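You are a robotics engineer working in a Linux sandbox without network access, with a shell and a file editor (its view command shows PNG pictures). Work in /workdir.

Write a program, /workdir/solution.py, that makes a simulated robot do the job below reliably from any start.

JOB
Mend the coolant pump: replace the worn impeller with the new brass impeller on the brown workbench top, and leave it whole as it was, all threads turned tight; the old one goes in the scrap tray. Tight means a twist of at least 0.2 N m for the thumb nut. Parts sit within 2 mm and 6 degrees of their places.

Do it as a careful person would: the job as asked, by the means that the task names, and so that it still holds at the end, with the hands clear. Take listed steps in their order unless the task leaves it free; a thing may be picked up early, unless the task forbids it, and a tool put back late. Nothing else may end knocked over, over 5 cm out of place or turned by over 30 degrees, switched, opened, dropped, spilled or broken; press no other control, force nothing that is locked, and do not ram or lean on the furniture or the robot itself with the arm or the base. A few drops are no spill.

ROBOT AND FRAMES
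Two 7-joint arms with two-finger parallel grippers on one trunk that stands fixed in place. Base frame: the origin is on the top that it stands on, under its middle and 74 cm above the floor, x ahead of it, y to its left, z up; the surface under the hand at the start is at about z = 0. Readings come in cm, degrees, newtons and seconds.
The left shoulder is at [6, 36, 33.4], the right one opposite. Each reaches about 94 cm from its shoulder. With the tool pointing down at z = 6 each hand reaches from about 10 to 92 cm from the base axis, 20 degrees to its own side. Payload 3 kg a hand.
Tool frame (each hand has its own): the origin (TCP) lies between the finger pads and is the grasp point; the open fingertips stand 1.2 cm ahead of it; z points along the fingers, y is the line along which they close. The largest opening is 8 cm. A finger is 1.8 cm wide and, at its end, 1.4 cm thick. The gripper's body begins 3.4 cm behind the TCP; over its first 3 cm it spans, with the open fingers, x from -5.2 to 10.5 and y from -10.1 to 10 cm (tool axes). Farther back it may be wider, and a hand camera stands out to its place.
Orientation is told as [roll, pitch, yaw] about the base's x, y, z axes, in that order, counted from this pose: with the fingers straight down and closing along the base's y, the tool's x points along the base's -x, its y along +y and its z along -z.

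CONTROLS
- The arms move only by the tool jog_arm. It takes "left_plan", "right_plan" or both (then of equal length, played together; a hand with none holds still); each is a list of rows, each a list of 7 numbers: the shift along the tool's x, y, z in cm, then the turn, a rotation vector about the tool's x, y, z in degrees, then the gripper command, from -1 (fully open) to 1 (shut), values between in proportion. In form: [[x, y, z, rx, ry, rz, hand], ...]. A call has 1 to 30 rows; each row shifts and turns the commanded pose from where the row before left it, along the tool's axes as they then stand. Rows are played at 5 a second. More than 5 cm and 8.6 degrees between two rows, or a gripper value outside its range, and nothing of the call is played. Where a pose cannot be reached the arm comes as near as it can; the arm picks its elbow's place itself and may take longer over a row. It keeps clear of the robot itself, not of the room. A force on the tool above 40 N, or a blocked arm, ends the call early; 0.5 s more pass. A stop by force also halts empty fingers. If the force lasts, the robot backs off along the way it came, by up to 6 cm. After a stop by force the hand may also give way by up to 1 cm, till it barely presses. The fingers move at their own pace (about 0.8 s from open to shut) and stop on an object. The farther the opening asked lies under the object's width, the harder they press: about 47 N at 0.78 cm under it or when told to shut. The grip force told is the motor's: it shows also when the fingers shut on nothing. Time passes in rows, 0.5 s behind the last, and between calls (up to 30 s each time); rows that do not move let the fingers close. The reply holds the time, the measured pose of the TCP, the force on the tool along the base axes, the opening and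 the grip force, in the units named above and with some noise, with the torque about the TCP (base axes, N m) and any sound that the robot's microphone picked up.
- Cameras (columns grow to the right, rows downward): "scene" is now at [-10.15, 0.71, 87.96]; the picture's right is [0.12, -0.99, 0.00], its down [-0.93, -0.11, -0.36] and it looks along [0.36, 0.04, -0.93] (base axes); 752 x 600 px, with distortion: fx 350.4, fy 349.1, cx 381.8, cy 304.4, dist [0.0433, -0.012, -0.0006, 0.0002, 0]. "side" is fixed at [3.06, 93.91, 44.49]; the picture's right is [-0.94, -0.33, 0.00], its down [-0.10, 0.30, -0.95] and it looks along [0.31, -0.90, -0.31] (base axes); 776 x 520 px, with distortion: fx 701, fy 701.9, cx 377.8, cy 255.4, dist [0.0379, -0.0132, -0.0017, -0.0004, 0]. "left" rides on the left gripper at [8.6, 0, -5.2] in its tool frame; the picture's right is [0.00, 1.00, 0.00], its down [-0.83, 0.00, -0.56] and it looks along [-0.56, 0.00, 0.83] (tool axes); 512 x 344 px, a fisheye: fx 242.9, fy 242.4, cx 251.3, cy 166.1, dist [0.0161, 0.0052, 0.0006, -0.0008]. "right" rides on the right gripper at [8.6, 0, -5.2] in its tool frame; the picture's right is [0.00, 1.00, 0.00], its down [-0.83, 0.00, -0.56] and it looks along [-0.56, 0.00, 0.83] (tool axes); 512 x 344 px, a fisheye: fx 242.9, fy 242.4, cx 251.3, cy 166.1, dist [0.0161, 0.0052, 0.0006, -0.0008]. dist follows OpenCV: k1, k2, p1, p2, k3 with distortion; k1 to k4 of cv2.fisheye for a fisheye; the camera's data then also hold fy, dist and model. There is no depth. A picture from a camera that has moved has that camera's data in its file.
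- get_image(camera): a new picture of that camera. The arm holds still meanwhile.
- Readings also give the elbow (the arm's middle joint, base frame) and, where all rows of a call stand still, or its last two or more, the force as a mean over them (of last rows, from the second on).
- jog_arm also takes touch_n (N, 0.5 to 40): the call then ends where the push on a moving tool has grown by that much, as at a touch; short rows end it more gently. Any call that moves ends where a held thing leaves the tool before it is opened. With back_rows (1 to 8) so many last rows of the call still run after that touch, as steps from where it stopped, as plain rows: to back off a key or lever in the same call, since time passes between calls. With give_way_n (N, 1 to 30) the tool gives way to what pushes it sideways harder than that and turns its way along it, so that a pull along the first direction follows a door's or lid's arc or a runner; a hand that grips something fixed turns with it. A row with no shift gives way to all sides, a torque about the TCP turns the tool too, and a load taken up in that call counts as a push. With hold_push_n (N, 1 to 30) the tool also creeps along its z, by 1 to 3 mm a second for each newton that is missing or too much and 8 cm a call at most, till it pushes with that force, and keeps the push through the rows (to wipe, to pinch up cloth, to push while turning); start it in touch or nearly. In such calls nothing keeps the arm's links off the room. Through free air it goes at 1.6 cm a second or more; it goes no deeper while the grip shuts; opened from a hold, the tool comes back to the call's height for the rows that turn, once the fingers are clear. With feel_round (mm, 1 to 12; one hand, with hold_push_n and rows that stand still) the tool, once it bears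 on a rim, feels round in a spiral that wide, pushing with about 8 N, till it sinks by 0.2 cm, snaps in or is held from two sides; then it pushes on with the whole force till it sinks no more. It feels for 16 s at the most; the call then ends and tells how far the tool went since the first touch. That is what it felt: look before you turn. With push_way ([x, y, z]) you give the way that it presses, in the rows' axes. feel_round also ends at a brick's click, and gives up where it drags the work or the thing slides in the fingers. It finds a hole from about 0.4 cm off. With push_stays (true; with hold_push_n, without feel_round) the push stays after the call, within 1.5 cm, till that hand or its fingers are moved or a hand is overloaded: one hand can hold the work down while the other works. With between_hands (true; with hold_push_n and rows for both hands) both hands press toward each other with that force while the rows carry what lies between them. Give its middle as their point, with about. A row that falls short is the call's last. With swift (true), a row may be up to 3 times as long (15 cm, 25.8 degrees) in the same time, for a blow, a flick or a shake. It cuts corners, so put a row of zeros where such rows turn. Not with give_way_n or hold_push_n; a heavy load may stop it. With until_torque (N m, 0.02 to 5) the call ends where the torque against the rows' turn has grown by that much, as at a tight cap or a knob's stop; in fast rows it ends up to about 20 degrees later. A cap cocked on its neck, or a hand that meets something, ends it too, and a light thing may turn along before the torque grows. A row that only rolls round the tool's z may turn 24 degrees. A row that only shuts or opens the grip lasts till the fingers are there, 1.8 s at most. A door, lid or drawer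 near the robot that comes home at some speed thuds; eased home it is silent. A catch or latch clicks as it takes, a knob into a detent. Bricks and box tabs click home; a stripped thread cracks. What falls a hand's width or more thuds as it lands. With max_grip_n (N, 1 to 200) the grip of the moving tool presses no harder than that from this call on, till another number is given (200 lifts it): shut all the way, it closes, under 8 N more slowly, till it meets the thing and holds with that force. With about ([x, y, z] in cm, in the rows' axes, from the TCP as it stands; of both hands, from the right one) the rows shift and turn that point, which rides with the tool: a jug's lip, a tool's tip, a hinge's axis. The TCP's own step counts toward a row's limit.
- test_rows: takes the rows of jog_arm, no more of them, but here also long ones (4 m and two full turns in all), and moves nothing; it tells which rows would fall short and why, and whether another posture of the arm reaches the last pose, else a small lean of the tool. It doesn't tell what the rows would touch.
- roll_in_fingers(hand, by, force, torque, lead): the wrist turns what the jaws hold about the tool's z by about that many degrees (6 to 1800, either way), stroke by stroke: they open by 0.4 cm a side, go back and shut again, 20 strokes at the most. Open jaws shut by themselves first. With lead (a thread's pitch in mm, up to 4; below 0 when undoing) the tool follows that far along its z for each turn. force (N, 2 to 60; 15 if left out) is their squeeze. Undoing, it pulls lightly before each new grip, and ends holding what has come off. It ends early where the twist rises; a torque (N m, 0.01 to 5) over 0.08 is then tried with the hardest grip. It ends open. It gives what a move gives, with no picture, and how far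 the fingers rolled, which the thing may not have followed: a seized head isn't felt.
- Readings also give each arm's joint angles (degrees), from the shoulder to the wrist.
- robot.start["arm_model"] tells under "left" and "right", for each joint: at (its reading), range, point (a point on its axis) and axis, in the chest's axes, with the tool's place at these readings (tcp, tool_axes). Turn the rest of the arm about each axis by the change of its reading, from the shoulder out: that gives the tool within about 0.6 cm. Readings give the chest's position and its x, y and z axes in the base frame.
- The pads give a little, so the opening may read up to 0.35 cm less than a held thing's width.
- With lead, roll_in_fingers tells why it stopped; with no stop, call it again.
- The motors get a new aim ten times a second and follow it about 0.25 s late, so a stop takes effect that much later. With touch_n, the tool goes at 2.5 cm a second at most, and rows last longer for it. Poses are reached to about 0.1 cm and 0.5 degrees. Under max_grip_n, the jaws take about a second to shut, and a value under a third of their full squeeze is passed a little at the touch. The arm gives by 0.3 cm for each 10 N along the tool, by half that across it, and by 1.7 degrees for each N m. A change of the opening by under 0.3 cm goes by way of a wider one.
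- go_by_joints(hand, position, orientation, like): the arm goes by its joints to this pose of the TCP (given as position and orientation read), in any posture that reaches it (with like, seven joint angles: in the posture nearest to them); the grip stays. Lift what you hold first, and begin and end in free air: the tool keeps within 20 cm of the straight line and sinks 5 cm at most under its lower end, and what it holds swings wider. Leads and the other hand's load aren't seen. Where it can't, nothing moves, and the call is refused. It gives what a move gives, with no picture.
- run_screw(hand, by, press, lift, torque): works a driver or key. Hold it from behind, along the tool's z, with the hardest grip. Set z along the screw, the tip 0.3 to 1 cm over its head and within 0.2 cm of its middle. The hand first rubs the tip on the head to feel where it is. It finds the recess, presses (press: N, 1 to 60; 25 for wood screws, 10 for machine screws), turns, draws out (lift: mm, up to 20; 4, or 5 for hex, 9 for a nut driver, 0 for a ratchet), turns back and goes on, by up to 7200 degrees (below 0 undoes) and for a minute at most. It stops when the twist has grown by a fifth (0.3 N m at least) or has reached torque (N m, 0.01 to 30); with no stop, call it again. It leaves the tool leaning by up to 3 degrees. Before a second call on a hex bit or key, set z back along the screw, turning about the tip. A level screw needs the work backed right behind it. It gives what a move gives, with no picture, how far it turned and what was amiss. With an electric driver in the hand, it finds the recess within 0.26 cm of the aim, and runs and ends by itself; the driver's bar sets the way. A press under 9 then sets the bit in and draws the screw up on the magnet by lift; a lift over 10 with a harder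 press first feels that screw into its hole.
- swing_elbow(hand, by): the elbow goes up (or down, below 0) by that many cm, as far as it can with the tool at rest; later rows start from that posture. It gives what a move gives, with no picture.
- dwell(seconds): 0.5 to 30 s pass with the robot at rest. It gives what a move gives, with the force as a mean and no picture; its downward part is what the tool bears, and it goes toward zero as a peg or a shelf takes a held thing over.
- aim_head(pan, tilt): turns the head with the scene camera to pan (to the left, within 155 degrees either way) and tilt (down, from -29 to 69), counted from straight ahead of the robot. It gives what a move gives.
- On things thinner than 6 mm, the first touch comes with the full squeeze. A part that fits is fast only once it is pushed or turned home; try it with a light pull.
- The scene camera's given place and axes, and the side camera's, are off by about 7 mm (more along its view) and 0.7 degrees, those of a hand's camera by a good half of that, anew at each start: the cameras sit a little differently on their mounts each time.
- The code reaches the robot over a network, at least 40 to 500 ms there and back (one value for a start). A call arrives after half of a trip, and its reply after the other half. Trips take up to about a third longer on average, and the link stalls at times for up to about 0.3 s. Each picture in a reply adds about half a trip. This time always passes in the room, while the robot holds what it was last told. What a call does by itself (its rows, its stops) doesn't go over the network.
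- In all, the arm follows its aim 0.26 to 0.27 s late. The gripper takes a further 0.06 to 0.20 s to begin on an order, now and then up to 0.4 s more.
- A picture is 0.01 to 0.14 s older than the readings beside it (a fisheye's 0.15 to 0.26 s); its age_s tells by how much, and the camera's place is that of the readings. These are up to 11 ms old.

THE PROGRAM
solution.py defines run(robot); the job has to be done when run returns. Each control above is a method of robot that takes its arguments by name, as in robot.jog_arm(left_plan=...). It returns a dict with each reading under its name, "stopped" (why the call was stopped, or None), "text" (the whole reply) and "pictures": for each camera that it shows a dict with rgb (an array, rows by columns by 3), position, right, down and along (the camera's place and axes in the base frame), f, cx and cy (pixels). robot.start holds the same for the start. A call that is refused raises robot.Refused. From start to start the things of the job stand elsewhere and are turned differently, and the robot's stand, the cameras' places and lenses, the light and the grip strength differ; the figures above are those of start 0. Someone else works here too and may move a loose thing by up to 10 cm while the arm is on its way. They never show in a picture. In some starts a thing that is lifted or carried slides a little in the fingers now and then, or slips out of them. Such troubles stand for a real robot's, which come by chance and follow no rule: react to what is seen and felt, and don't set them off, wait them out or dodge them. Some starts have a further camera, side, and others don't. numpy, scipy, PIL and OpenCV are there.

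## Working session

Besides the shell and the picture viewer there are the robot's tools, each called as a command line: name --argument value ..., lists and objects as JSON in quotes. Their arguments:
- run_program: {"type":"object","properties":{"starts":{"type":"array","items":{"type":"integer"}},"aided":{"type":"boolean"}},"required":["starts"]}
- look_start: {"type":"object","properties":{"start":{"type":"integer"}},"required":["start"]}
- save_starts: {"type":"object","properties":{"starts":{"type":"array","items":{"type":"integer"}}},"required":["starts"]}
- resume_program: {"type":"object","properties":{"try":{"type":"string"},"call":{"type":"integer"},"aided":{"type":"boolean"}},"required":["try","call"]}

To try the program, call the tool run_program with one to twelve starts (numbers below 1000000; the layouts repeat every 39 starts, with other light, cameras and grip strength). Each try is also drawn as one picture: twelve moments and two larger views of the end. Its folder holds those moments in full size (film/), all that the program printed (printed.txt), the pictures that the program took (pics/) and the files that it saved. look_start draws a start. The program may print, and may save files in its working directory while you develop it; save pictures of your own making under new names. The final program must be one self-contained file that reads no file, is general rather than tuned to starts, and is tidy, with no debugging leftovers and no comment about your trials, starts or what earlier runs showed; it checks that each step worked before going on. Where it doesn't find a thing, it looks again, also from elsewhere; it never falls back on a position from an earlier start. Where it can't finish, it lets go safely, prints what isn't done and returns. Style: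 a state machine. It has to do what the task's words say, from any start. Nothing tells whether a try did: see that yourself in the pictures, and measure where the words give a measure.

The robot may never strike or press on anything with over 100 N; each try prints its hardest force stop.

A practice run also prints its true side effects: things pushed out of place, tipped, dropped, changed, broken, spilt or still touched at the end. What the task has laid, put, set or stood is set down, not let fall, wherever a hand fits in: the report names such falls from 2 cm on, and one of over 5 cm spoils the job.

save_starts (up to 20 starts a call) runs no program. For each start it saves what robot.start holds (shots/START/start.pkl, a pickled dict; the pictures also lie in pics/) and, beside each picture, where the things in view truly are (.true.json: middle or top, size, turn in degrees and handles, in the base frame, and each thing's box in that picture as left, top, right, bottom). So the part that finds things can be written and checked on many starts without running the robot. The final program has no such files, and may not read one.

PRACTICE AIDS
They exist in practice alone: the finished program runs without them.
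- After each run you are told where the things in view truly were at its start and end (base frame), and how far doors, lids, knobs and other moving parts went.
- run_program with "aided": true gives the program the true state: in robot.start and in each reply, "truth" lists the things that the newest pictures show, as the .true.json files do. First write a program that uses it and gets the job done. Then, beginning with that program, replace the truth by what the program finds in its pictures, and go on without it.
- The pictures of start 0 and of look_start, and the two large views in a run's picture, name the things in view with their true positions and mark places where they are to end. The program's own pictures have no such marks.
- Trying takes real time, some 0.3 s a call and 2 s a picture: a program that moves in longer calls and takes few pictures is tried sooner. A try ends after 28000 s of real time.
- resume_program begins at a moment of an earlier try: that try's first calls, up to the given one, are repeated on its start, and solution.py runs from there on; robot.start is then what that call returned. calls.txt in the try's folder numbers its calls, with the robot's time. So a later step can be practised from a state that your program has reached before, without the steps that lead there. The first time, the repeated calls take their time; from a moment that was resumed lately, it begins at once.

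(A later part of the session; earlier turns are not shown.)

```bash
cd /workdir; sed -n 1,300p src/d_job.py
```

```text
from c_arm import *
#---


# The job

class Place(Enum):
    PUMP = auto()
    HAND = auto()
    BENCH = auto()
    TRAY = auto()
    LOST = auto()


class State(Enum):
    SURVEY = auto()         # find the pump, and choose the arm that works on it
    MEASURE = auto()        # measure the pump with the hand's camera
    MAP = auto()            # find the new impeller, the tray and free room
    CHOOSE = auto()         # decide on the next step from where the parts are
    UNSCREW = auto()
    INSPECT = auto()        # tell whether an uncovered impeller is the worn one
    LIFT_OFF = auto()
    PARK = auto()
    SCRAP = auto()
    PICK = auto()
    SEARCH = auto()         # look for a part that isn't where it was
    FIT = auto()
    RUN_DOWN = auto()
    TIGHTEN = auto()
    CHANGE_ARMS = auto()    # for a tray that only the other arm reaches
    FINISH = auto()
    GIVE_UP = auto()
    DONE = auto()


@dataclass(eq=False)
class Part:
    kind: Kind
    seat: np.ndarray = None     # the TCP's pose while it is held in its place on the pump
    place: Place = Place.PUMP
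    xy: np.ndarray = None       # where it was last seen or put
    yaw: float = 0.0            # the yaw that grips it there as it has to be held
    spot: tuple = None          # where it is to be parked
    hold: tuple = (0.0, 0.0)    # how far ahead of and above its usual place the TCP holds it
    inspected: bool = False
    regrip: bool = False        # it has to be set down and taken anew before it is fitted
    yaws: list = None           # of a nut: the range in which the hand can turn it
    turns: float = 0.0          # of a nut: how far it stands above tight


class Job:
    def __init__(self, robot):
        self.robot = robot
        self.arm, self.other = Arm(robot, 'left'), Arm(robot, 'right')
        self.worker = self.helper = self.pump = self.pump_yaw = self.bench = self.tray = None
        self.stack, self.nuts = [], []
        self.part = self.worn = self.new = None
        self.refused = []
        self.tight = self.far_tray = self.arms_changed = False
        self.troubles, self.visits = [], Counter()

    def run(self):
        state = State.SURVEY
        while state is not State.DONE:
            state = self.step(state)

    def step(self, state):
        """Do one state and tell the next. A state that keeps failing or coming back ends the job."""
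        key = state, self.part
        self.visits[key] += state is not State.CHOOSE
        if state is not State.GIVE_UP and (self.visits[key] > 12 or self.troubles.count(key) > 4 or len(self.troubles) > 25):
            return State.GIVE_UP
        try:
            return getattr(self, state.name.lower())()
        except (Trouble, self.robot.Refused) as trouble:
            print(f'{state.name.lower()}: {trouble}')
            self.troubles.append(key)
            if isinstance(trouble, Lost):
                self.part.place, self.part.xy = Place.LOST, self.arm.pose[:2]
            if state is State.GIVE_UP:
                return State.DONE
            return State.CHOOSE if self.bench else state

    @property
    def parts(self):
        return list(dict.fromkeys(part for part in self.stack + self.nuts + [self.worn, self.new] if part))

    def lying(self):
        """The parts on the bench, but for the one that is being worked on."""
        return [part for part in self.parts if part.place is Place.BENCH and part is not self.part and part.xy is not None]

    def scene(self, pan):
        """A picture of the head's camera; once the pump is measured, its plate corrects the camera's place."""
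        self.robot.aim_head(pan=pan, tilt=65)
        view = View(self.robot.get_image(camera='scene')['pictures']['scene'])
        if self.stack:
            grid = Grid(self.pump, 17, 0.25)
            outer, plate, inner = (1.0 * in_box(grid.offsets(13), self.pump_yaw, PLATE, extra) for extra in (1, 0, -1))
            edge = grid.match(view.shows('bench', grid.xy, 0.4), outer - 2 * plate + inner)
            view.origin[:2] -= grid.best(edge * grid.within(self.pump, 4))[0] - self.pump
        return view

    def tries(self, state):
        return self.troubles.count((state, self.part))

    # Getting to know the bench

    def survey(self):
        tries = self.tries(State.SURVEY)
        for arm in (self.arm, self.other):
            arm.move(arm.home + [0, 0, 3 * tries, 0, 0, 0])
        self.pump = spot_pump(self.scene((0, -30, 30)[tries % 3]), Grid((30, 0), 60, 0.5))
        if self.pump is None:
            raise Trouble('the pump is not to be seen')
        self.other, self.arm = sorted((self.arm, self.other), key=lambda arm: length(self.pump - arm.base))
        arm, other = self.worker, self.helper = self.arm, self.other
        arm.hub = self.pump - 6 * heading(arm.azimuth(self.pump))
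        arm.rest = arm.base + 35 * heading(arm.azimuth(self.pump) - 45 * arm.sign)
        other.rest = other.base + 52 * heading(-140 * other.sign)
        other.swing_round(other.rest)
        return State.MEASURE

    def measure(self):
        arm, tries = self.arm, self.tries(State.MEASURE)
        arm.swing_to(arm.hub)
        views = [arm.look_from(self.pump, 27 + tries, arm.easy_yaw(self.pump) + 25 * arm.sign * tries)]
        found = nut_pair(views[0], self.pump)
        if found is None:
            raise Trouble('the thumb nuts are not to be seen')
        xy, yaw = found[0], arm.easy_yaw(found[0]) + wrap(found[1] - arm.easy_yaw(found[0]), 180)
        for turn, ahead, aside in ((-50, 0, 5), (0, 2, -6), (70, -2, 5)):
            turn, aside = yaw + arm.sign * turn, arm.sign * aside
            views.append(arm.look_from(xy + ahead * heading(turn) + aside * heading(turn + 90), 17 + tries, turn))
        self.pump, self.pump_yaw, mount, agreement = adjust(views, xy, yaw)
        if agreement < 0.5:
            raise Trouble('the views of the pump do not agree')
        arm.mount = mount
        askew = self.pump_yaw + 35 * arm.sign       # lets the hand's body pass between the studs
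        self.stack = [Part(kind, upright(self.pump, foot + kind.grip, self.pump_yaw if kind is COVER else askew))
                      for kind, foot in STACK]
        self.nuts = [Part(NUT, upright(self.pump + side * STUD * heading(self.pump_yaw), NUT_SEAT + NUT.grip, askew))
                     for side in (1, -1)]
        self.new = Part(IMPELLER, place=Place.BENCH)
        return State.MAP

    def overview(self, tries=0):
        """Take the hand out of the head's view, and look at the bench; each try looks from elsewhere."""
        arm = self.arm
        pan, way = ((0, 1.0), (-20, 0.5), (20, 0.0))[tries % 3]
        xy = arm.hub + way * (arm.home[:2] - arm.hub)
        arm.swing_to(xy)
        view = self.scene(float(bearing(self.pump)) / 2 + pan)
        arm.swing_to(arm.hub)
        return view

    def draw_map(self, view):
        loose = [(part.kind, part.xy) for part in self.parts if part.place is Place.BENCH]
        self.bench = Bench(view, self.pump, self.pump_yaw, loose)
        for part in self.parts:
            part.spot = None

    def find_tray(self):
        """Look round from over the hub for the scrap tray."""
        arm = self.arm
        for turn in (-30, 45, -120, 120):
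            view = arm.look_from(arm.hub, LOOKOUT, arm.easy_yaw(arm.hub) + turn * arm.sign)
            self.tray = spot_tray(view, Grid(self.pump, 50, 0.4))
            if self.tray:
                return
        raise Trouble('the scrap tray is not to be seen')

    def map(self):
        view = self.overview(self.tries(State.MAP))
        self.find_tray()
        grid = Grid(self.pump, 55, 0.5)
        allowed = grid.within(self.pump, 42) & ~in_box(grid.xy - self.pump, self.pump_yaw, PLATE)
        for xy in spot_parts(view, grid, IMPELLER, allowed):
            if self.look_for(self.new, xy, LOOKOUT, 6):
                self.draw_map(view)
                return State.CHOOSE
        raise Trouble('the new impeller is not to be seen')

    def look_for(self, part, near, z, reach, yaw=None):
        """Look from above near for a part on the bench, and note its place and turn."""
        arm = self.arm
        view = arm.look_from(near, z, arm.safe_yaw(near) if yaw is None else yaw)
        taken = [other.xy for other in self.lying()]
        xy = locate(view, part.kind, near, reach, taken=taken)
        if xy is None or in_box(xy - self.pump, self.pump_yaw, PLATE):
            return False
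        if part.kind is COVER:
            xy, yaw = lug_line(view, xy, 0.0)
            part.yaw += wrap(yaw - part.yaw, 180)
        elif part.kind is IMPELLER:
            yaw = bore_yaw(view, xy, 0.0) + self.stack[0].seat[3] - self.pump_yaw
            part.yaw += wrap(yaw - part.yaw, 60)
        part.xy = xy - arm.squint @ arm.level_axes
        return True

    # Deciding

    def choose(self):
        if self.part and self.part.place is Place.LOST:
            return State.SEARCH
        if self.worn is None:
            at_hand = [part for place in (Place.PUMP, Place.HAND) for part in self.stack + self.nuts if part.place is place]
            return self.bring(at_hand[-1], State.PARK)
        if self.worn.place in (Place.PUMP, Place.HAND) or self.worn.place is Place.BENCH and not self.far_tray:
            return self.bring(self.worn, State.PARK if self.far_tray else State.SCRAP)
        for self.part in self.stack + self.nuts:
            if self.part.place is not Place.PUMP:
                return self.bring(self.part, State.FIT)
            if self.part.turns > 1:
                return State.RUN_DOWN
        self.part = None
        if not self.tight:
            return State.TIGHTEN
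        return State.FINISH if self.worn.place is Place.TRAY else State.CHANGE_ARMS

    def bring(self, part, goal):
        """The next state on a part's way to the state that puts it away."""
        self.part = part
        if part.place is Place.BENCH:
            return State.PICK
        if part.place is Place.HAND:
            return State.PARK if part.regrip else goal
        if part.kind is IMPELLER and not part.inspected:
            return State.INSPECT
        return State.UNSCREW if part.kind is NUT else State.LIFT_OFF

    # Taking apart

    def grasp(self, part, goal):
        """Shut the fingers round a part, with the TCP at goal."""
        arm, kind = self.arm, part.kind
        arm.travel(goal)
        arm.open(kind.opening)
        arm.approach(goal, kind.height - kind.grip + 1.6)
        if arm.lower(goal, 0.3) and arm.pose[2] > goal[2] + 0.25:
            raise Trouble(f'the fingers do not get round the {kind.name}')
        if arm.pose[2] < goal[2] - 0.08:
            arm.rise(goal[2] - arm.pose[2])
        arm.close(kind.width)
        miss = arm.pose - goal
        part.place, part.hold = Place.HAND, (miss[:2] @ heading(goal[3]), miss[2])

    def come_to(self, nut):
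        """Bring the open fingers round a nut on its stud."""
        arm, xy = self.arm, nut.seat[:2]
        yaws = [np.clip(arm.pose[3], *nut.yaws)] if nut.yaws else arm.safe_yaw(xy) + np.array([0, -30, 30, -60, 60])
        goal = arm.travel(*(upright(xy, nut.seat[2] + PITCH * nut.turns, yaw) for yaw in yaws))
        nut.yaws = nut.yaws or arm.yaw_range(goal[2])
        arm.open(NUT_PLAY)
        arm.approach(goal, 1.5)
        if arm.lower(goal, 0.3):
            raise Trouble('the fingers do not get round the thumb nut')

    def stroke(self, nut, degrees, force, step=23.0, torque=None):
        """Take a new hold of a nut and turn it, below 0 to do it up. Whether it withstood the torque, and the turn."""
        arm = self.arm
        back = nut.yaws[0 if degrees > 0 else 1] - arm.pose[3]
        rise = nut.seat[2] + PITCH * nut.turns - arm.pose[2]
        arm.grip = arm.grip_for(NUT_PLAY)
        arm.close(NUT.width, force, before=[arm.row()] + arm.turns(back, rise=rise))
        start = arm.pose[3]
        degrees = np.clip(degrees, nut.yaws[0] - start, nut.yaws[1] - start)
        stopped = arm.jog(arm.turns(degrees, step, PITCH * degrees / 360), **({'until_torque': torque} if torque else {}))
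        nut.turns = max(0.0, nut.turns + (arm.pose[3] - start) / 360)
        return stopped, abs(arm.pose[3] - start)

    def unscrew(self):
        arm, nut = self.arm, self.part
        self.come_to(nut)
        while nut.turns < 10:
            self.stroke(nut, 360, 25)
            if nut.turns > 5.8:
                arm.jog([arm.row(rise=0.35)] + [arm.row()] * 3)
                if arm.reading('mean force')[2] > -3.5:
                    nut.place, nut.turns = Place.HAND, 0.0
                    arm.jog([arm.row()], max_grip_n=FIRM)
                    arm.rise(1.2)
                    return State.CHOOSE
                arm.jog([arm.row(rise=-0.35)])
        nut.turns = 5.0
        raise Trouble('the thumb nut does not come off')

    def inspect(self):
        part, arm = self.part, self.arm
        view = arm.look_from(self.pump + 4 * heading(part.seat[3]), CARRY, part.seat[3])
        foot = part.seat[2] - IMPELLER.grip
        disc = self.pump + np.linspace(1.1, 2.2, 12)[:, None, None] * heading(np.arange(0, 360, 5))
        part.inspected = True
        if view.shows('brass', disc, foot + 0.5).mean() < 0.45:
            part.kind, self.worn = WORN, part
            self.new.seat, self.new.inspected = part.seat, True
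            self.stack[self.stack.index(part)] = self.new
        elif part is self.stack[0]:
            part.inspected = False
            raise Trouble('neither impeller looks worn')
        return State.CHOOSE
```

```bash
cd /workdir; sed -n 300,570p src/d_job.py
```

```text
        return State.CHOOSE

    def lift_off(self):
        self.grasp(self.part, self.part.seat)
        self.arm.rise(max(2.0, (STUD_TOP if self.part.kind is COVER else SHAFT_TOP) + 2.2 - self.part.seat[2]))
        return State.CHOOSE

    def open_to(self, xy, yaws):
        """Whether the hand may try to set something down at a place with these yaws."""
        allowed = self.arm.winds_to(xy, yaws)
        for place, yaw in self.refused:
            allowed &= (length(xy - place) > 3) | (abs(wrap(yaws - yaw)) > 25)
        return allowed

    def plan_spots(self):
        """Find a spot for the held part that leaves room for all that may follow."""
        arm = self.arm
        waiting = [part for part in self.stack + self.nuts if part.place is Place.PUMP and self.worn is None]
        parts = sorted(set(waiting + [self.part]), key=lambda part: (-part.kind.height, self.parts.index(part)))
        xy = Grid(self.pump.round(), 36, 1.0).xy.reshape(-1, 2)
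        xy = xy[arm.spans(xy) & (xy[:, 0] > 9) & (length(xy - self.pump) < 30)]
        yaws = self.pump_yaw + np.arange(-180, 181, 15)
        allowed = self.open_to(xy[:, None], yaws)
        shared = allowed & self.other.spans(xy)[:, None]
        lowest = self.worn or self.stack[0]
        lying = [(part.kind, part.xy, self.grip_yaws(part)[0]) for part in self.lying()]
        for parts in (parts, [self.part]):
            wishes = [(part.kind, shared if part is lowest else allowed) for part in parts]
            spots = self.bench.arrange(wishes, xy, yaws, lying)
            if spots:
                for part, spot in zip(parts, spots):
                    part.spot = spot
                return
        raise Trouble('there is no room on the bench')

    def set_down(self, goal):
        """Set the held part down with the TCP at about goal, and let go."""
        arm, part = self.arm, self.part
        touched = arm.lower(goal + [0, 0, 1.0, 0, 0, 0], 0.5) or arm.lower(goal - [0, 0, 0.8, 0, 0, 0], 0.2)
        if not touched or arm.pose[2] > goal[2] + part.hold[1] + 0.9:
            self.refused.append((goal[:2], goal[3]))
            raise Trouble(f'the {part.kind.name} does not come to rest where it should')
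        part.xy, part.yaw = arm.pose[:2], arm.pose[3]
        arm.open(part.kind.opening)
        part.place, part.regrip = Place.BENCH, False

    def park(self):
        arm, part = self.arm, self.part
        if self.troubles[-1:] == [(State.PARK, part)]:
            self.draw_map(self.overview())
        for _ in range(12):
            if part.spot is None:
                self.plan_spots()
            goal = arm.reach_first([upright(part.spot[0], part.kind.grip, part.spot[1])])
            if goal is not None:
                break
            self.refused.append(part.spot)
            part.spot = None
        else:
            raise Trouble('no free spot is in reach')
        self.set_down(goal)
        put = part.xy
        if self.look_for(part, put, CARRY, 1.5, part.yaw) and length(part.xy - put) < 0.5:
            arm.squint += 0.5 * arm.level_axes @ (part.xy - put)
        return State.CHOOSE

    def tray_poses(self):
        """Poses that stand the worn impeller in the tray: first upright ones, then such that lean to reach it."""
        arm, (middle, tray_yaw) = self.arm, self.tray
        distance, sides = length(middle - arm.base), heading(tray_yaw + np.array([0, 90]))
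        nearer = (np.clip(distance, REACH[0] + 3, REACH[1] - 3) - distance) * heading(arm.azimuth(middle))
        away = -heading(bearing(arm.obstacle(middle)))
        play = np.array(TRAY) - 4.0
        places = [middle + np.clip(sides @ shift, -play, play) @ sides for shift in (nearer, nearer / 3 + away)]
        yaws = arm.safe_yaw(middle) + np.array(sorted(range(-330, 331, 30), key=abs))
        return [upright(xy, TRAY_FLOOR + WORN.grip + 1.9 * np.sin(np.radians(abs(lean))), yaw, lean)
                for lean in (0, 8, -8, 16, -16, 24) for xy in places for yaw in yaws[self.open_to(xy, yaws)]
                if arm.spans(xy + 0.36 * lean * heading(yaw), REACH[1])
                and self.bench.gap(self.bench.fixed, HAND, xy + 0.1 * lean * heading(yaw), yaw) > 0.3]

    def scrap(self):
        arm = self.arm
        if self.tray is None:
            self.find_tray()
        nearer = self.other.spans(self.tray[0]) and not arm.spans(self.tray[0]) and not self.arms_changed
        goal = None if nearer else arm.reach_first(self.tray_poses())
        if goal is None:
            if self.arms_changed:
                raise Trouble('neither arm reaches the scrap tray')
            self.far_tray = True
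            return State.CHOOSE
        expected, self.tray = self.tray[0], spot_tray(arm.look(), Grid(self.tray[0], 22, 0.25))
        if self.tray is None or length(self.tray[0] - expected) > 1.0:
            raise Trouble('the scrap tray is not where it was')
        self.set_down(goal)
        arm.travel(goal)
        seen = locate(arm.look(), self.worn.kind, self.worn.xy, 4.0, TRAY_FLOOR) is not None
        self.worn.place = Place.TRAY if seen else Place.LOST
        return State.CHOOSE

    # Putting together

    def grip_yaws(self, part):
        """The yaws at which a part on the bench can be gripped, the best first."""
        arm, kind = self.arm, part.kind
        yaws = part.yaw + kind.period * np.arange(-12, 13)
        yaws = yaws[arm.winds_to(part.xy, yaws)]
        solid = self.bench.blocked.copy()
        for other in self.lying():
            if other is not part:
                solid |= self.bench.paint(body(other.kind), other.xy, other.yaw)
        room = np.minimum(self.bench.gap(self.bench.tall, HAND, part.xy, yaws),
                          self.bench.gap(solid, fingers(kind), part.xy, yaws))
        return yaws[np.argsort(0.001 * abs(yaws - part.yaw) - np.minimum(room, 0.7))]

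    def pick(self):
        arm, part = self.arm, self.part
        yaw = next((yaw for yaw in self.grip_yaws(part)[:8] if arm.route(upright(part.xy, part.kind.grip, yaw))), None)
        if yaw is None:
            raise Trouble(f'the {part.kind.name} is out of reach')
        expected = part.xy
        if not self.look_for(part, expected, CARRY, 3, yaw):
            part.place = Place.LOST
            return State.CHOOSE
        if not arm.squint.any() and self.arms_changed and length(part.xy - expected) < 1.5:
            arm.squint, part.xy = arm.level_axes @ (part.xy - expected), expected
        turn = wrap(part.yaw - yaw, part.kind.period)
        if length(part.xy - expected) > 1.5 or abs(turn) > 10:
            return State.PICK
        self.grasp(part, upright(part.xy, part.kind.grip, yaw + turn))
        return State.CHOOSE

    def search(self):
        part = self.part
        for turn in (0, 60 * self.arm.sign):
            if self.look_for(part, part.xy, LOOKOUT, 14, self.arm.safe_yaw(part.xy) - turn):
                part.place = Place.BENCH
                for other in self.parts:
                    other.spot = None
                return State.CHOOSE
        view = self.overview(self.tries(State.SEARCH))
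        grid = Grid(self.pump, 55, 0.5)
        allowed = grid.within(self.pump, 45) & ~in_box(grid.xy - self.pump, self.pump_yaw, PLATE)
        for other in self.lying():
            allowed &= ~grid.within(other.xy, other.kind.radius + 1)
        if any(self.look_for(part, xy, LOOKOUT, 6) for xy in spot_parts(view, grid, part.kind, allowed)):
            part.place = Place.BENCH
            self.draw_map(view)
            return State.CHOOSE
        raise Trouble(f'the {part.kind.name} is not to be seen')

    def fit(self):
        arm, part, kind = self.arm, self.part, self.part.kind
        seat = part.seat.copy()
        if kind is NUT:
            seat[2:4] = THREAD_TOP + NUT.grip, np.clip(arm.pose[3], *part.yaws)
        seat[:3] += at_height(part.hold[0] * heading(seat[3]), part.hold[1])
        entry = {NUT: STUD_TOP, COVER: STUD_TOP, IMPELLER: SHAFT_TOP}.get(kind, seat[2] - kind.grip + 1.8)
        arm.travel(seat)
        part.regrip = True
        arm.approach(seat, entry + kind.grip + 0.6 - seat[2])
        arm.lower(seat - [0, 0, 0.2, 0, 0, 0], 0.25)
        play = 0.35 if kind is NUT else 0.2
        for turn in (0,) if kind is NUT else (0, 9, -18):
            if turn and arm.pose[2] > seat[2] + play:
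                arm.press(12, turn if kind is not COVER else turn / 6)
            if not turn or arm.pose[2] > seat[2] + play:
                arm.press(int(4 + 4 * (arm.pose[2] - seat[2])))
        if abs(arm.pose[2] - seat[2]) > play:
            height = arm.pose[2] - seat[2]
            arm.rise(2.0)
            raise Trouble(f'the {kind.name} stays {height:.1f} cm above its seat')
        if kind is IMPELLER:
            self.centre_on_shaft()
        arm.open(kind.opening - 0.4)
        part.place, part.regrip = Place.PUMP, False
        part.turns = (THREAD_TOP - NUT_SEAT) / PITCH if kind is NUT else 0.0
        return State.CHOOSE

    def centre_on_shaft(self):
        """Turn the held impeller to the middle of the play that it has on the shaft."""
        arm, ends = self.arm, []
        for turn in (15, -24):
            arm.jog(arm.turns(turn, 1.5), until_torque=0.07)
            ends.append(arm.pose[3])
        arm.jog(arm.turns(np.mean(ends) - arm.pose[3], 2))

    def run_down(self):
        """Screw a nut on until it is within a turn of the cover, so that the cover is drawn down evenly."""
        nut = self.part
        if length(self.arm.pose[:3] - nut.seat[:3]) > 1:
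            self.come_to(nut)
        while nut.turns > 1:
            self.stroke(nut, -360 * (nut.turns - 0.9), 10)
        self.arm.open(NUT_PLAY)
        return State.CHOOSE

    def turn_until(self, nut, torque, step, most):
        """Do a nut up until it withstands a torque; how far it turned."""
        self.come_to(nut)
        total = 0.0
        while total < most:
            stopped, turned = self.stroke(nut, -30 * step, FIRM, step, torque)
            total += turned
            if stopped:
                self.arm.open(NUT_PLAY)
                return total
        self.arm.open(NUT_PLAY)
        raise Trouble('the thumb nut does not get tight')

    def tighten(self):
        arm = self.arm
        for torque, step, most in ((0.08, 5, 1100), (TIGHTEN, 2, 400)):
            for nut in self.nuts:
                self.turn_until(nut, torque, step, most)
        for nut in self.nuts:
            if self.turn_until(nut, PROOF, 2, 200) > 14:
                raise Trouble('a thumb nut still turned')
            arm.rise(1.8)
            arm.open(1.0)
            arm.lower(upright(nut.seat[:2], NUT_SEAT + NUT.height + 0.7, arm.pose[3]), 0.12)
            height = arm.pose[2] - 1.2 - NUT.height - NUT_SEAT
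            arm.rise(1.0)
            if abs(height) > 0.2:
                raise Trouble(f'a thumb nut stands {height:.1f} cm too high')
        self.tight = True
        return State.CHOOSE

    def change_arms(self):
        self.arm.swing_round(self.arm.rest)
        self.arm, self.other = self.other, self.arm
        self.arms_changed, self.far_tray = True, False
        self.arm.hub = self.worn.xy
        self.arm.swing_round(self.arm.hub)
        return State.CHOOSE

    # Ending

    def finish(self):
        with suppress(Trouble, self.robot.Refused):
            self.arm.withdraw()
        print('The pump is mended, and the worn impeller lies in the scrap tray.')
        return State.DONE

    def give_up(self):
        arm = self.arm
        undone = [f'the {part.kind.name} is not on the pump' for part in self.stack + self.nuts if part.place is not Place.PUMP]
        if self.worn is None or self.worn.place is not Place.TRAY:
            undone.append('the worn impeller is not in the scrap tray')
        if not self.tight:
            undone.append('the thumb nuts are not done up')
        print('Not done:', '; '.join(undone))
        if self.part and self.part.place is Place.HAND:
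            with suppress(Trouble, self.robot.Refused):
                self.park()
            if self.part.place is Place.HAND:
                arm.lower(np.r_[arm.pose[:2], 1.0, arm.pose[3:]], 0.5)
        arm.open(arm.reading('finger_gap') + 1)
        arm.rise(max(0.0, LOOKOUT - arm.pose[2]))
        return State.DONE


def run(robot):
    Job(robot).run()
```

```bash
cd /workdir; cat src/z_dev.py; cat dev/build.py; cat dev/ed.py; ls dev; ls runs | tail -40
```

```text
from d_job import *
#---


# ---- development hook
import pickle, os, time, copy
RESUME = None
T0 = time.time()
np.set_printoptions(precision=2, suppress=True, linewidth=200)
LOG = open('log.txt', 'w', buffering=1)
def log(*a): print(*a, file=LOG)
_print = print
def print(*a, **k):
    if 'file' in k: return _print(*a, **k)
    _print(*a); _print('PRINT', *a, file=LOG)

class Spy:
    def __init__(s, robot): s.__dict__.update(r=robot, n=0, truth=[], t=0, start=robot.start, Refused=robot.Refused, pics=0)
    def __getattr__(s, name):
        def call(**kw):
            if time.time() - T0 > 2100 or s.n > 2500: raise SystemExit('watchdog')
            out = getattr(s.r, name)(**kw); s.n += 1
            s.t = out.get('t', s.t)
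            if out.get('truth') and name == 'get_image': s.truth = out['truth']
            side = 'left' if 'left_plan' in kw else 'right' if 'right_plan' in kw else kw.get('hand')
            if name == 'get_image':
                p = dict(out['pictures'][kw['camera']]); p['rgb'] = cv2.imencode('.png', p['rgb'])[1]
                pickle.dump(dict(pic=p, truth=out.get('truth'), mount=JOB.arm.mount if kw['camera'] != 'scene' else np.zeros(6), state=STATE, part=JOB.part and JOB.part.kind.name), open(f'v{s.n:04d}.pkl', 'wb'))
                log(f'  {s.n} image {kw["camera"]}')
            elif name == 'aim_head': pass
            elif name == 'test_rows': log(f'  {s.n} test {len(kw[side+"_plan"])}', str(out.get(f'{side} hand would fall short'))[:150])
            elif side:
                g = lambda k: out.get(f'{side}_{k}')
                extra = [l for l in out['text'].split('\n') if l and not l.startswith(('left_', 'right_', 'left joints', 'right joints', 'chest', 'head', 't:', 'stopped'))]
                log(f'  {s.n} t{s.t} {name[:4]}{len(kw.get(side+"_plan", []))}', ' '.join(f'{k[:5]}={v}' for k, v in kw.items() if k in ('touch_n', 'until_torque', 'hold_push_n', 'max_grip_n', 'feel_round')),
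                    g('position'), g('orientation'), 'F', g('mean force') or g('ft_force'), 'Tz', g('wrist_torque')[2], 'gap', g('finger_gap'), g('finger_force'), 'el', [round(v) for v in g('elbow')], 'STOP ' + out['stopped'][:40] if out['stopped'] else '', ' '.join(extra)[:160])
            return out
        return call

NAMES = {'thumb nut': 'thumb nut', 'cover': 'suction cover', 'chamber': 'stage chamber', 'impeller': 'brass impeller', 'worn impeller': 'worn impeller'}
def true_of(kind, xy):
    L = [t for t in SPY.truth or [] if t['name'] == NAMES[kind.name]]
    return min(L, key=lambda t: length(np.array(t['centre'][:2]) - xy)) if L else None

_look_for = Job.look_for
def look_for(s, part, near, z, *a, **k):
    ok = _look_for(s, part, near, z, *a, **k); t = true_of(part.kind, part.xy if ok else near)
    if t: log('SEEN', SPY.n, part.kind.name, z, ok, 'err', part.xy - t['centre'][:2] if ok else None, 'yaw', round(wrap(part.yaw - t['yaw'] - (s.stack[0].seat[3] - s.pump_yaw if part.kind is IMPELLER else 0), part.kind.period), 1), 'true', t['centre'], t['tilt'])
    else: log('SEEN', SPY.n, part.kind.name, z, ok, part.xy)
    return ok
Job.look_for = look_for
_adjust = adjust
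def adjust(sightings, xy, yaw):
    out = _adjust(sightings, xy, yaw); t = true_of(COVER, xy)
    log('ADJUST', len(sightings), out[0], round(out[1], 2), out[2][:3], np.degrees(out[2][3:]), round(out[3], 2), t and t['centre']); return out

def run(robot):
    global JOB, SPY, STATE
    SPY = Spy(robot); state = State.SURVEY
    if RESUME and robot.start['t'] > 0:
        d = pickle.load(open(RESUME, 'rb')); JOB = thaw(d); state = State[d['state']]; SPY.n = d['n']
    else: JOB = Job(SPY)
    while state is not State.DONE:
        STATE = state.name
        if time.time() - T0 > 2100: raise SystemExit('watchdog')
        if state is State.CHOOSE or state is State.MAP: pickle.dump(freeze(JOB, state), open(f's{SPY.n:04d}.pkl', 'wb'))
        if state is not State.CHOOSE: log('==', state.name, JOB.part and JOB.part.kind.name, 'call', SPY.n, 't', SPY.t, 'cpu', round(time.process_time()))
        state = JOB.step(state)

import io
class P(pickle.Pickler):
    def persistent_id(s, o):
        if o is SPY: return 'spy'
        if isinstance(o, Kind): return ('kind', o.name)
        if isinstance(o, Enum): return ('enum', type(o).__name__, o.name)
        if isinstance(o, type) and o.__name__ in ('Job', 'Arm', 'Part', 'Bench', 'Grid', 'View'): return ('class', o.__name__)
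    def reducer_override(s, o):
        if type(o).__name__ in ('Job', 'Arm', 'Part', 'Bench', 'Grid', 'View'):
            d = dict(o.__dict__)
            if 'reply' in d: d['reply'] = {k: v for k, v in d['reply'].items() if k != 'pictures'}
            import copyreg; return copyreg._reconstructor, (type(o), object, None), d
        return NotImplemented
class U(pickle.Unpickler):
    def persistent_load(s, i):
        if i == 'spy': return SPY
        if i[0] == 'kind': return {k.name: k for k in (NUT, COVER, CHAMBER, IMPELLER, WORN)}[i[1]]
        if i[0] == 'enum': return globals()[i[1]][i[2]]
        return globals()[i[1]]
import zlib
def freeze(job, state):
    b = io.BytesIO(); P(b).dump(job); return dict(job=zlib.compress(b.getvalue(), 1), state=state.name, n=SPY.n)
def thaw(d):
    job = U(io.BytesIO(zlib.decompress(d['job']))).load()
    for k, v in Job(SPY).__dict__.items(): job.__dict__.setdefault(k, v)
    for a in (job.arm, job.other):
        for k, v in Arm(SPY, a.side).__dict__.items(): a.__dict__.setdefault(k, v)
        a.reply = SPY.start
    return job


MODE = None
def truth_now(kind):
    arm = JOB.arm; arm.look(); t = true_of(kind, arm.pose[:2])
    if t:
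        d = np.array(t['centre']) - arm.pose[:3]
        log('HELD', SPY.n, 'rel', arm.level_axes @ d[:2], round(d[2], 2), 'yaw', round(wrap(t['yaw'] - arm.pose[3]), 1), 'tilt', t['tilt'], t['centre'])
    else: log('HELD', SPY.n, 'unseen')

def juggle(s):
    arm, part = s.arm, s.part
    goal = upright(part.xy, part.kind.grip, arm.pose[3])
    for k in range(7):
        s.cycles = k
        side = goal + np.r_[8 * heading(bearing(arm.base + [25, 0] - goal[:2])), 0, 0, 0, 0]
        arm.move(goal + [0, 0, 11.3, 0, 0, 0], side + [0, 0, 11.3, 0, 0, 0])
        truth_now(part.kind)
        arm.move(goal + [0, 0, 11.3, 0, 0, 0], goal + [0, 0, 1.5, 0, 0, 0])
        arm.lower(goal - [0, 0, 0.8, 0, 0, 0], 0.3)
        arm.open(part.kind.opening); arm.close(part.kind.width)

if MODE in ('juggle', 'scrap'):
    _choose = Job.choose
    def choose(s):
        if s.worn is None: s.worn, s.tight, s.juggled = s.new, True, MODE == 'scrap'
        if s.new.place is Place.HAND and not s.juggled:
            s.juggled = True; log('== JUGGLE'); juggle(s)
        return _choose(s)
    Job.choose = choose


import json
RNG = np.random.default_rng(int(abs(time.time() * 1000)) % 2 ** 32)
def shoot(s, xy, z, turns):
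    out = []
    for turn in turns:
        try: s.arm.look_from(xy, z, s.arm.safe_yaw(xy) + turn); out.append(SPY.n)
        except Trouble as e: log('noview', e)
    return out

def rain(s):
    arm, part = s.arm, s.part
    arm.travel(arm.pose)
    u = RNG.random()
    if u < 0.3:
        xy = s.pump + RNG.uniform(1.5, 8) * heading(RNG.uniform(0, 360)); arm.travel(upright(xy, CARRY, arm.safe_yaw(xy))); how = 'pump'
    else:
        if part.spot is None: s.plan_spots()
        xy = part.spot[0]; how = 'lean'
        for lean in (RNG.uniform(50, 112), 70, 45, 0):
            yaw = arm.azimuth(xy) + 180 * arm.sign * 0
            goals = [upright(xy, 29, arm.azimuth(xy) + d, 0) for d in (0,)]
            arm.travel(upright(arm.hub, 29, arm.pose[3])) if arm.route(upright(arm.hub, 29, arm.pose[3])) else None
            arm.travel(*goals)
            rows = [[0, 0, 0, 0, float(-SGN * lean / 16), 0, arm.grip]] * 16
            if arm.first_short(rows) == 16:
                arm.jog(rows); how = f'lean{lean:.0f}'
                log('LEANED', arm.reading('orientation'), arm.reading('joint angles'))
                break
    lost = arm.pose[:2]
    arm.grip = -1.0; arm.jog([arm.row()] * 4)
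    if how != 'pump': arm.jog([[0, 0, 0, 0, -r[4], 0, -1] for r in rows])
    part.place = Place.TRAY if part is s.worn else Place.BENCH
    arm.open(1.0)
    rec = dict(kind=part.kind.name, how=how, lost=list(lost), pump=list(s.pump), pump_yaw=s.pump_yaw, on=[p.place is Place.PUMP for p in s.stack + s.nuts],
               lying=[(p.kind.name, list(p.xy)) for p in s.lying()])
    rec['wide'] = shoot(s, lost, 29, (0, 80, -80))
    known = [p.xy for p in s.lying() if p.kind is part.kind]
    def mine(t):
        c = np.array(t.get('centre', [0, 0, 0]))
        return t['name'] == NAMES[part.kind.name] and all(length(c[:2] - k) > 1.5 for k in known) and not any(
            p.place is Place.PUMP and length(c[:2] - p.seat[:2]) < 0.4 and abs(c[2] - (p.seat[2] - p.kind.grip + p.kind.height / 2)) < 0.5 for p in s.stack + s.nuts)
    T = [t for t in SPY.truth if mine(t)]
    if not T:
        s.scene(0); T = [t for t in SPY.truth if mine(t)]
    if not T: log('RAIN unseen', json.dumps(rec)); part.xy = np.array([0., 60]); return State.CHOOSE
    t = T[0]; c = np.array(t['centre']); part.xy = c[:2]; rec['true'] = t
    L = LEAF; lu = heading(L['yaw']); q = c[:2] - L['centre'][:2]
    far = np.hypot(max(abs(q @ lu) - 21, 0), max(abs(q @ [-lu[1], lu[0]]) - 9.65, 0))
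    if length(c[:2] - arm.base) < 72 and c[2] > -1:
        xy = c[:2] + RNG.normal(0, 0.5, 2)
        if far > 1: rec['mid'] = shoot(s, xy, 24, (0, 80, -80))
        if far > 9: rec['low'] = shoot(s, xy, max(CARRY + 1, c[2] + 9), (-80, 0, 80)); arm.travel(upright(arm.pose[:2], 29, arm.pose[3]))
        arm.look_from(arm.hub, 29, arm.easy_yaw(arm.hub))
    log('RAIN', json.dumps(rec))
    if length(c[:2] - s.pump) < 7.5 and c[2] > 2.5: raise SystemExit('on the pump')
    for p in s.parts: p.spot = None
    return State.CHOOSE

if MODE == 'rain':
    SGN = 1
    _choose = Job.choose
    def choose(s):
        global LEAF
        LEAF = next(t for t in SPY.start['truth'] if t['name'] == 'pump leaflet')
        if s.part and s.part.place is Place.HAND:
            if s.part is s.worn:
                rain(s); return State.DONE
            return rain(s)
        if s.part and s.part.place is Place.LOST: s.part.place = Place.BENCH
        return _choose(s)
    Job.choose = choose


if MODE == 'lean':
    def choose(s):
        arm = s.arm
        for xy, dyaw in ((np.array([42., 14]), 90), (np.array([42., 14]), -90), (np.array([52., 22]) * [1, 1], 180)):
            if dyaw == 180: xy = np.array([45., 60]); dyaw = 0
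            yaw = arm.azimuth(xy) + dyaw
            arm.open(4.0)
            for lean in (0, -20, -30, -40, -50, 30, 45, 55, 65, 75, 85):
                goal = upright(xy, 17, yaw, lean)
                if arm.reach_first([goal]) is None: log('LEAN', dyaw, lean, 'unreachable'); continue
                low = upright(xy, 0.3, yaw, lean)
                rows = arm.rows(arm.pose, [low], 1); n = arm.first_short(rows)
                t = arm.lower(low, 0.5)
                log('LEAN', dyaw, lean, t, n, len(rows), arm.pose, arm.reading('joint angles'), arm.reading('wrist_torque'), (arm.reply['stopped'] or '')[:90])
                if dyaw == 90 and lean in (-40, 65): s.robot.get_image(camera='scene')
                arm.move(goal)
            arm.travel(upright(xy, 17, yaw))
            if dyaw == -90: break
        return State.DONE
    Job.choose = choose
import sys,glob
args=sys.argv[1:]; dev=bool(args) and args[0]=='dev'
out=''
for f in sorted(glob.glob('/workdir/src/*.py')):
    if 'z_dev' in f and not dev: continue
    out+=open(f).read().split('#---\n',1)[-1]
for a in args[1:]:
    if '/' in a: out=out.replace('RESUME = None',f'RESUME = "/workdir/runs/{a}.pkl"')
    else: out=out.replace('MODE = None',f'MODE = "{a}"')
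compile(out,'solution.py','exec'); open('/workdir/solution.py','w').write(out); print(len(out.split('\n')),'lines')
J='/workdir/src/d_job.py'; A='/workdir/src/c_arm.py'; V='/workdir/src/a_vision.py'; B='/workdir/src/b_bench.py'; Z='/workdir/src/z_dev.py'
def sub(f,a,b,n=1):
    s=open(f).read(); assert s.count(a)>=1,(f,a); s=s.replace(a,b) if n==0 else s.replace(a,b,n); open(f,'w').write(s)
def between(f,a,b,new):
    s=open(f).read(); i=s.index(a); j=s.index(b,i); open(f,'w').write(s[:i]+new+s[j:])
__pycache__
build.py
crop.py
e1.py
e2.py
e3.py
e4.py
ed.py
est.py
est2.py
ik.py
kin.py
layouts.py
lib.py
mont.py
ov.py
rain.py
t1.py
t10.py
t10b.py
t11.py
t12.py
t13.py
t14.py
t15.py
t2.py
t3.py
t4.py
t5.py
t6.py
t7.py
t8.py
t9.py
vm.py
023_start37
023_start7
024_start1
024_start13
024_start15
024_start2
024_start21
024_start29
024_start36
024_start38
024_start4
024_start6
024_start7
024_start9
025_start29
026_start29
027_start11
027_start12
027_start13
027_start14
027_start17
027_start18
027_start19
027_start2
027_start20
027_start5
027_start6
027_start7
028_start5
029_start11
029_start12
029_start13
029_start17
029_start19
029_start2
029_start20
029_start22
029_start6
029_start7
030_start17
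```

```bash
cd /workdir; mkdir -p my; cp -r src my/src_0150; python dev/build.py dev; nproc; free -g | head -2; cat dev/est2.py; cat dev/rain.py; cat dev/layouts.py
```

```text
1568 lines
2
               total        used        free      shared  buff/cache   available
Mem:               3           0           3           0           0           3
import sys,time; from rain import *
from a_vision import *
from layouts import things
KINDS={k.name:k for k in (NUT,COVER,CHAMBER,IMPELLER,WORN)}
def views_of(c,k):
    return [View(d['pic'],d['mount']) for d in (vload(f"{c['run']}/v{n:04d}.pkl") for n in c[k])]
def vac(c,kind):
    pump=np.array(c['pump']); known=[at_height(xy,KINDS[n].height/2) for n,xy in c['lying']]
    known+=[at_height(pump,f+k.height/2) for (k,f),on in zip(STACK,c['on']) if on and k.tubes==kind.tubes]
    known+=[at_height(pump+s*STUD*heading(c['pump_yaw']),8.7) for s,on in zip((1,-1),c['on'][5:]) if on]+[at_height(pump+[5.7,0],1.3)]
    L=[t for t in things(int(c['run'].split('start')[1])) if t['name']=='pump leaflet'][0]
    def vacant(p):
        d=length(p[...,:2]-pump)
        ok=(p[...,2]>0.5)&((p[...,2]<3.6)|(d<8))&((d>3.5)|(p[...,2]>2.4))&~in_box(p[...,:2]-L['centre'][:2],L['yaw'],(21,9.65),-1)&(length(p[...,:2])>7)&(length(p[...,:2]-[6,-36])>10)&(length(p[...,:2]-[6,36])>10)
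        return ok
    return vacant,np.array(known)
def one(a):
    i,c=a; t=c['true']; kind=KINDS[c['kind']]; V=views_of(c,'wide'); T=np.array(t['centre']); v,known=vac(c,kind); t0=time.time()
    S=spot_strays(V,kind,c['lost'],v,8); t1=time.time()-t0; out=[]
    for s in [s for s in S if length(s-known).min()>1.2][:6]:
        m,a,sc=fit_pose(V,kind,s,v,(0,0.55) if in_box(s[:2]-c['pump'],c['pump_yaw'],PLATE,kind.radius) else (0,),0)
        if length(m-known).min()>1.2: out.append((sc,length(m-T)<1.5,m-at_height(c['pump'],0),np.degrees(np.arccos(a[2]))))
    return f"{i} {c['kind'][:6]} t{t['tilt']} d{length(T[:2]-c['lost']):.0f} {t1:.0f}s "+' '.join(f"*{o[0]:.2f}({o[3]:.0f})" if o[1] else f"{o[0]:.2f}{o[2].round()}{o[3]:.0f}" if o[0]>0.3 else '.' for o in out)
if __name__=='__main__':
    from multiprocessing import Pool
    cv2.setNumThreads(1); np.set_printoptions(precision=1,suppress=True)
    for l in Pool(2).imap(one,[(i,c) for i,c in enumerate(cases()) if c['true']['centre'][2]>0 and (len(sys.argv)<2 or c['kind'][:4] in sys.argv)]): print(l)
import json,glob
from vm import *
from crop import crop
def cases(runs=('028','029')):
    out=[]
    for r in sorted(sum([glob.glob(f'/workdir/runs/{n}_*') for n in runs],[])):
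        for l in open(r+'/log.txt'):
            if l.startswith('RAIN {'):
                c=json.loads(l[5:]); c['run']=r; out.append(c)
    return out
if __name__=='__main__':
    C=cases(); ims={}
    for i,c in enumerate(C):
        t=c['true']; k='low' if c.get('low') else 'mid' if c.get('mid') else 'wide'
        print(i,c['run'][-7:],c['kind'][:8],c['how'],t['centre'],t['tilt'],'d',round(np.hypot(*(np.array(t['centre'][:2])-c['lost']))),k,end=' | ' if i%2==0 else '\n')
        im=crop(f"{c['run']}/v{c[k][0]:04d}.pkl",t['centre'],{'thumb nut':3,'cover':7.5}.get(c['kind'],4.8),190)
        im[:18]//=4; cv2.rectangle(im,(0,0),(190,17),(0,0,0),-1); cv2.putText(im,f"{i} {k} t{t['tilt']} z{t['centre'][2]}",(2,13),0,0.45,(0,255,0),1)
        ims.setdefault(c['kind'][-8:],[]).append(im)
    cv2.imwrite('/workdir/my/a.png',mont(ims['humb nut']+ims['cover'],8)); cv2.imwrite('/workdir/my/b.png',mont(ims['impeller']+ims['chamber'],8))
import json,glob,numpy as np
def things(s):
    T={}
    for f in glob.glob(f'/workdir/shots/{s}/pics/*.true.json'):
        for t in json.load(open(f))['things']:
            T[(t['name'],tuple(t.get('centre',t.get('top'))))]=t
    return list(T.values())
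if __name__=='__main__':
  for s in range(39):
    T=things(s); g=lambda n:[t for t in T if t['name']==n]
    c=g('suction cover'); 
    if not c: print(s,'no cover',[t['name'] for t in T]); continue
    c=c[0]; P=np.array(c['centre'][:2]); u=np.array([np.cos(np.radians(c['yaw'])),np.sin(np.radians(c['yaw']))])
    L=g('pump leaflet')[0]; lu=np.array([np.cos(np.radians(L['yaw'])),np.sin(np.radians(L['yaw']))]); ln=np.array([-lu[1],lu[0]])
    def d(p):
        q=p-L['centre'][:2]; return np.hypot(max(abs(q@lu)-21,0),max(abs(q@ln)-9.65,0))
    tr=g('scrap tray'); im=[t for t in g('brass impeller') if t['centre'][2]<2]
    o=f"{s:2d} P{P} y{c['yaw']:.0f} ch{len(g('stage chamber'))} leaf nut {min(d(P+5.2*u),d(P-5.2*u)):.1f} ctr {d(P):.1f}"
    if tr: t=np.array(tr[0]['centre'][:2]); o+=f" tray {t} L{np.hypot(*(t-[6,36])):.0f} R{np.hypot(*(t-[6,-36])):.0f} leaf{d(t):.0f}"
    if im: t=np.array(im[0]['centre'][:2]); o+=f" imp {t} L{np.hypot(*(t-[6,36])):.0f} R{np.hypot(*(t-[6,-36])):.0f} P{np.hypot(*(t-P)):.0f} post{np.hypot(*t):.0f} leaf{d(t):.0f}"
    print(o)
```

run_program --starts '[4,21,29]' --aided true

```text
start 4: the program ran to its end; ended at 1054 s after 560 calls; force stops 0; side effects: none; picture: runs/031_start4/film.png
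truly, at the start (base frame, cm): brass impeller middle [21.7, -8.0, 0.9], turned -35.0 degrees; stage chamber middle [30.0, -19.5, 3.5], turned -45.0 degrees; stage chamber middle [30.0, -19.5, 5.6], turned -45.0 degrees; suction cover middle [30.0, -19.5, 7.9], turned -45.0 degrees; thumb nut middle [26.4, -15.8, 8.7], turned -45.0 degrees; thumb nut middle [33.7, -23.1, 8.7], turned -45.0 degrees; scrap top [52.3, -41.8, 0.4], turned -74.0 degrees; pump leaflet middle [46.3, 3.1, 13.3], turned -35.0 degrees; scrap tray middle [52.3, -41.8, 1.5], turned -74.0 degrees; electric motor middle [80.8, -17.9, 5.6], turned -65.0 degrees
truly, at the end (base frame, cm): brass impeller middle [30.0, -19.5, 3.1], turned -106.0 degrees; stage chamber middle [30.0, -19.4, 3.4], turned -45.0 degrees; stage chamber middle [30.1, -19.4, 5.6], turned -45.0 degrees; suction cover middle [30.1, -19.4, 7.9], turned -45.0 degrees; thumb nut middle [26.4, -15.8, 8.7], turned -98.0 degrees; thumb nut middle [33.7, -23.1, 8.7], turned -143.0 degrees; worn impeller middle [17.0, 6.9, 0.9], turned 20.0 degrees; scrap top [52.3, -41.8, 0.4], turned -74.0 degrees; pump leaflet middle [46.3, 3.1, 13.3], turned -35.0 degrees
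Not done: the worn impeller is not in the scrap tray

start 21: the program ran to its end; ended at 1046 s after 498 calls; force stops 0; side effects: none; picture: runs/031_start21/film.png
truly, at the start (base frame, cm): brass impeller middle [37.9, -0.8, 0.9], turned -111.0 degrees; stage chamber middle [27.5, -25.0, 3.5], turned -90.0 degrees; stage chamber middle [27.5, -25.0, 5.6], turned -90.0 degrees; suction cover middle [27.5, -25.0, 7.9], turned -90.0 degrees; thumb nut middle [27.5, -19.8, 8.7], turned -90.0 degrees; thumb nut middle [27.5, -30.2, 8.7], turned -90.0 degrees; scrap top [28.3, -49.3, 0.4], turned -82.0 degrees; pump leaflet middle [60.8, -27.4, 13.3], turned -75.0 degrees; scrap tray middle [28.3, -49.3, 1.5], turned -82.0 degrees; electric motor middle [64.5, -59.8, 5.6], turned -110.0 degrees; water pump pliers middle [67.9, 24.9, 0.8], turned -98.0 degrees
truly, at the end (base frame, cm): brass impeller middle [27.5, -25.0, 3.1], turned 150.0 degrees; stage chamber middle [27.5, -25.0, 3.4], turned -91.0 degrees; stage chamber middle [27.5, -25.0, 5.6], turned -90.0 degrees; suction cover middle [27.5, -25.0, 7.9], turned -90.0 degrees; thumb nut middle [27.5, -19.8, 8.7], turned -71.0 degrees; thumb nut middle [27.5, -30.2, 8.7], turned -36.0 degrees; worn impeller middle [29.1, -52.0, 1.3], turned 31.0 degrees; scrap top [28.3, -49.4, 0.4], turned -82.0 degrees
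The pump is mended, and the worn impeller lies in the scrap tray.

start 29: the program ran to its end; ended at 1070 s after 594 calls; force stops 0; side effects: none; picture: runs/031_start29/film.png
truly, at the start (base frame, cm): brass impeller middle [16.0, -8.8, 0.9], turned 82.0 degrees; stage chamber middle [22.5, -25.0, 3.5], turned -90.0 degrees; stage chamber middle [22.5, -25.0, 5.6], turned -90.0 degrees; suction cover middle [22.5, -25.0, 7.9], turned -90.0 degrees; thumb nut middle [22.5, -19.8, 8.7], turned -90.0 degrees; thumb nut middle [22.5, -30.2, 8.7], turned -90.0 degrees; scrap top [33.2, -56.2, 0.4], turned -79.0 degrees; pump leaflet middle [55.1, -20.5, 13.3], turned -91.0 degrees; scrap tray middle [33.2, -56.2, 1.5], turned -79.0 degrees; electric motor middle [59.5, -59.8, 5.6], turned -110.0 degrees
truly, at the end (base frame, cm): brass impeller middle [22.5, -25.0, 3.1], turned -150.0 degrees; stage chamber middle [22.5, -25.0, 3.5], turned -91.0 degrees; stage chamber middle [22.5, -25.0, 5.7], turned -90.0 degrees; suction cover middle [22.4, -25.0, 7.9], turned -90.0 degrees; thumb nut middle [26.0, -12.3, 0.8], turned 89.0 degrees; thumb nut middle [22.5, -30.2, 8.8], turned -117.0 degrees; worn impeller middle [34.9, -18.9, 0.9], turned 5.0 degrees; scrap top [33.2, -56.2, 0.4], turned -79.0 degrees; pump leaflet middle [55.1, -20.5, 13.3], turned -91.0 degrees
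park: stopped in row 7 (left hand): the held thing left the tool; the commanded pose is now the measured one
fit: the impeller stays 0.5 cm above its seat
fit: the thumb nut stays 0.6 cm above its seat
fit: the thumb nut stays 0.6 cm above its seat
fit: the thumb nut stays 0.6 cm above its seat
fit: the thumb nut stays 0.6 cm above its seat
fit: the thumb nut stays 0.6 cm above its seat
Not done: the thumb nut is not on the pump; the worn impeller is not in the scrap tray; the thumb nuts are not done up
```

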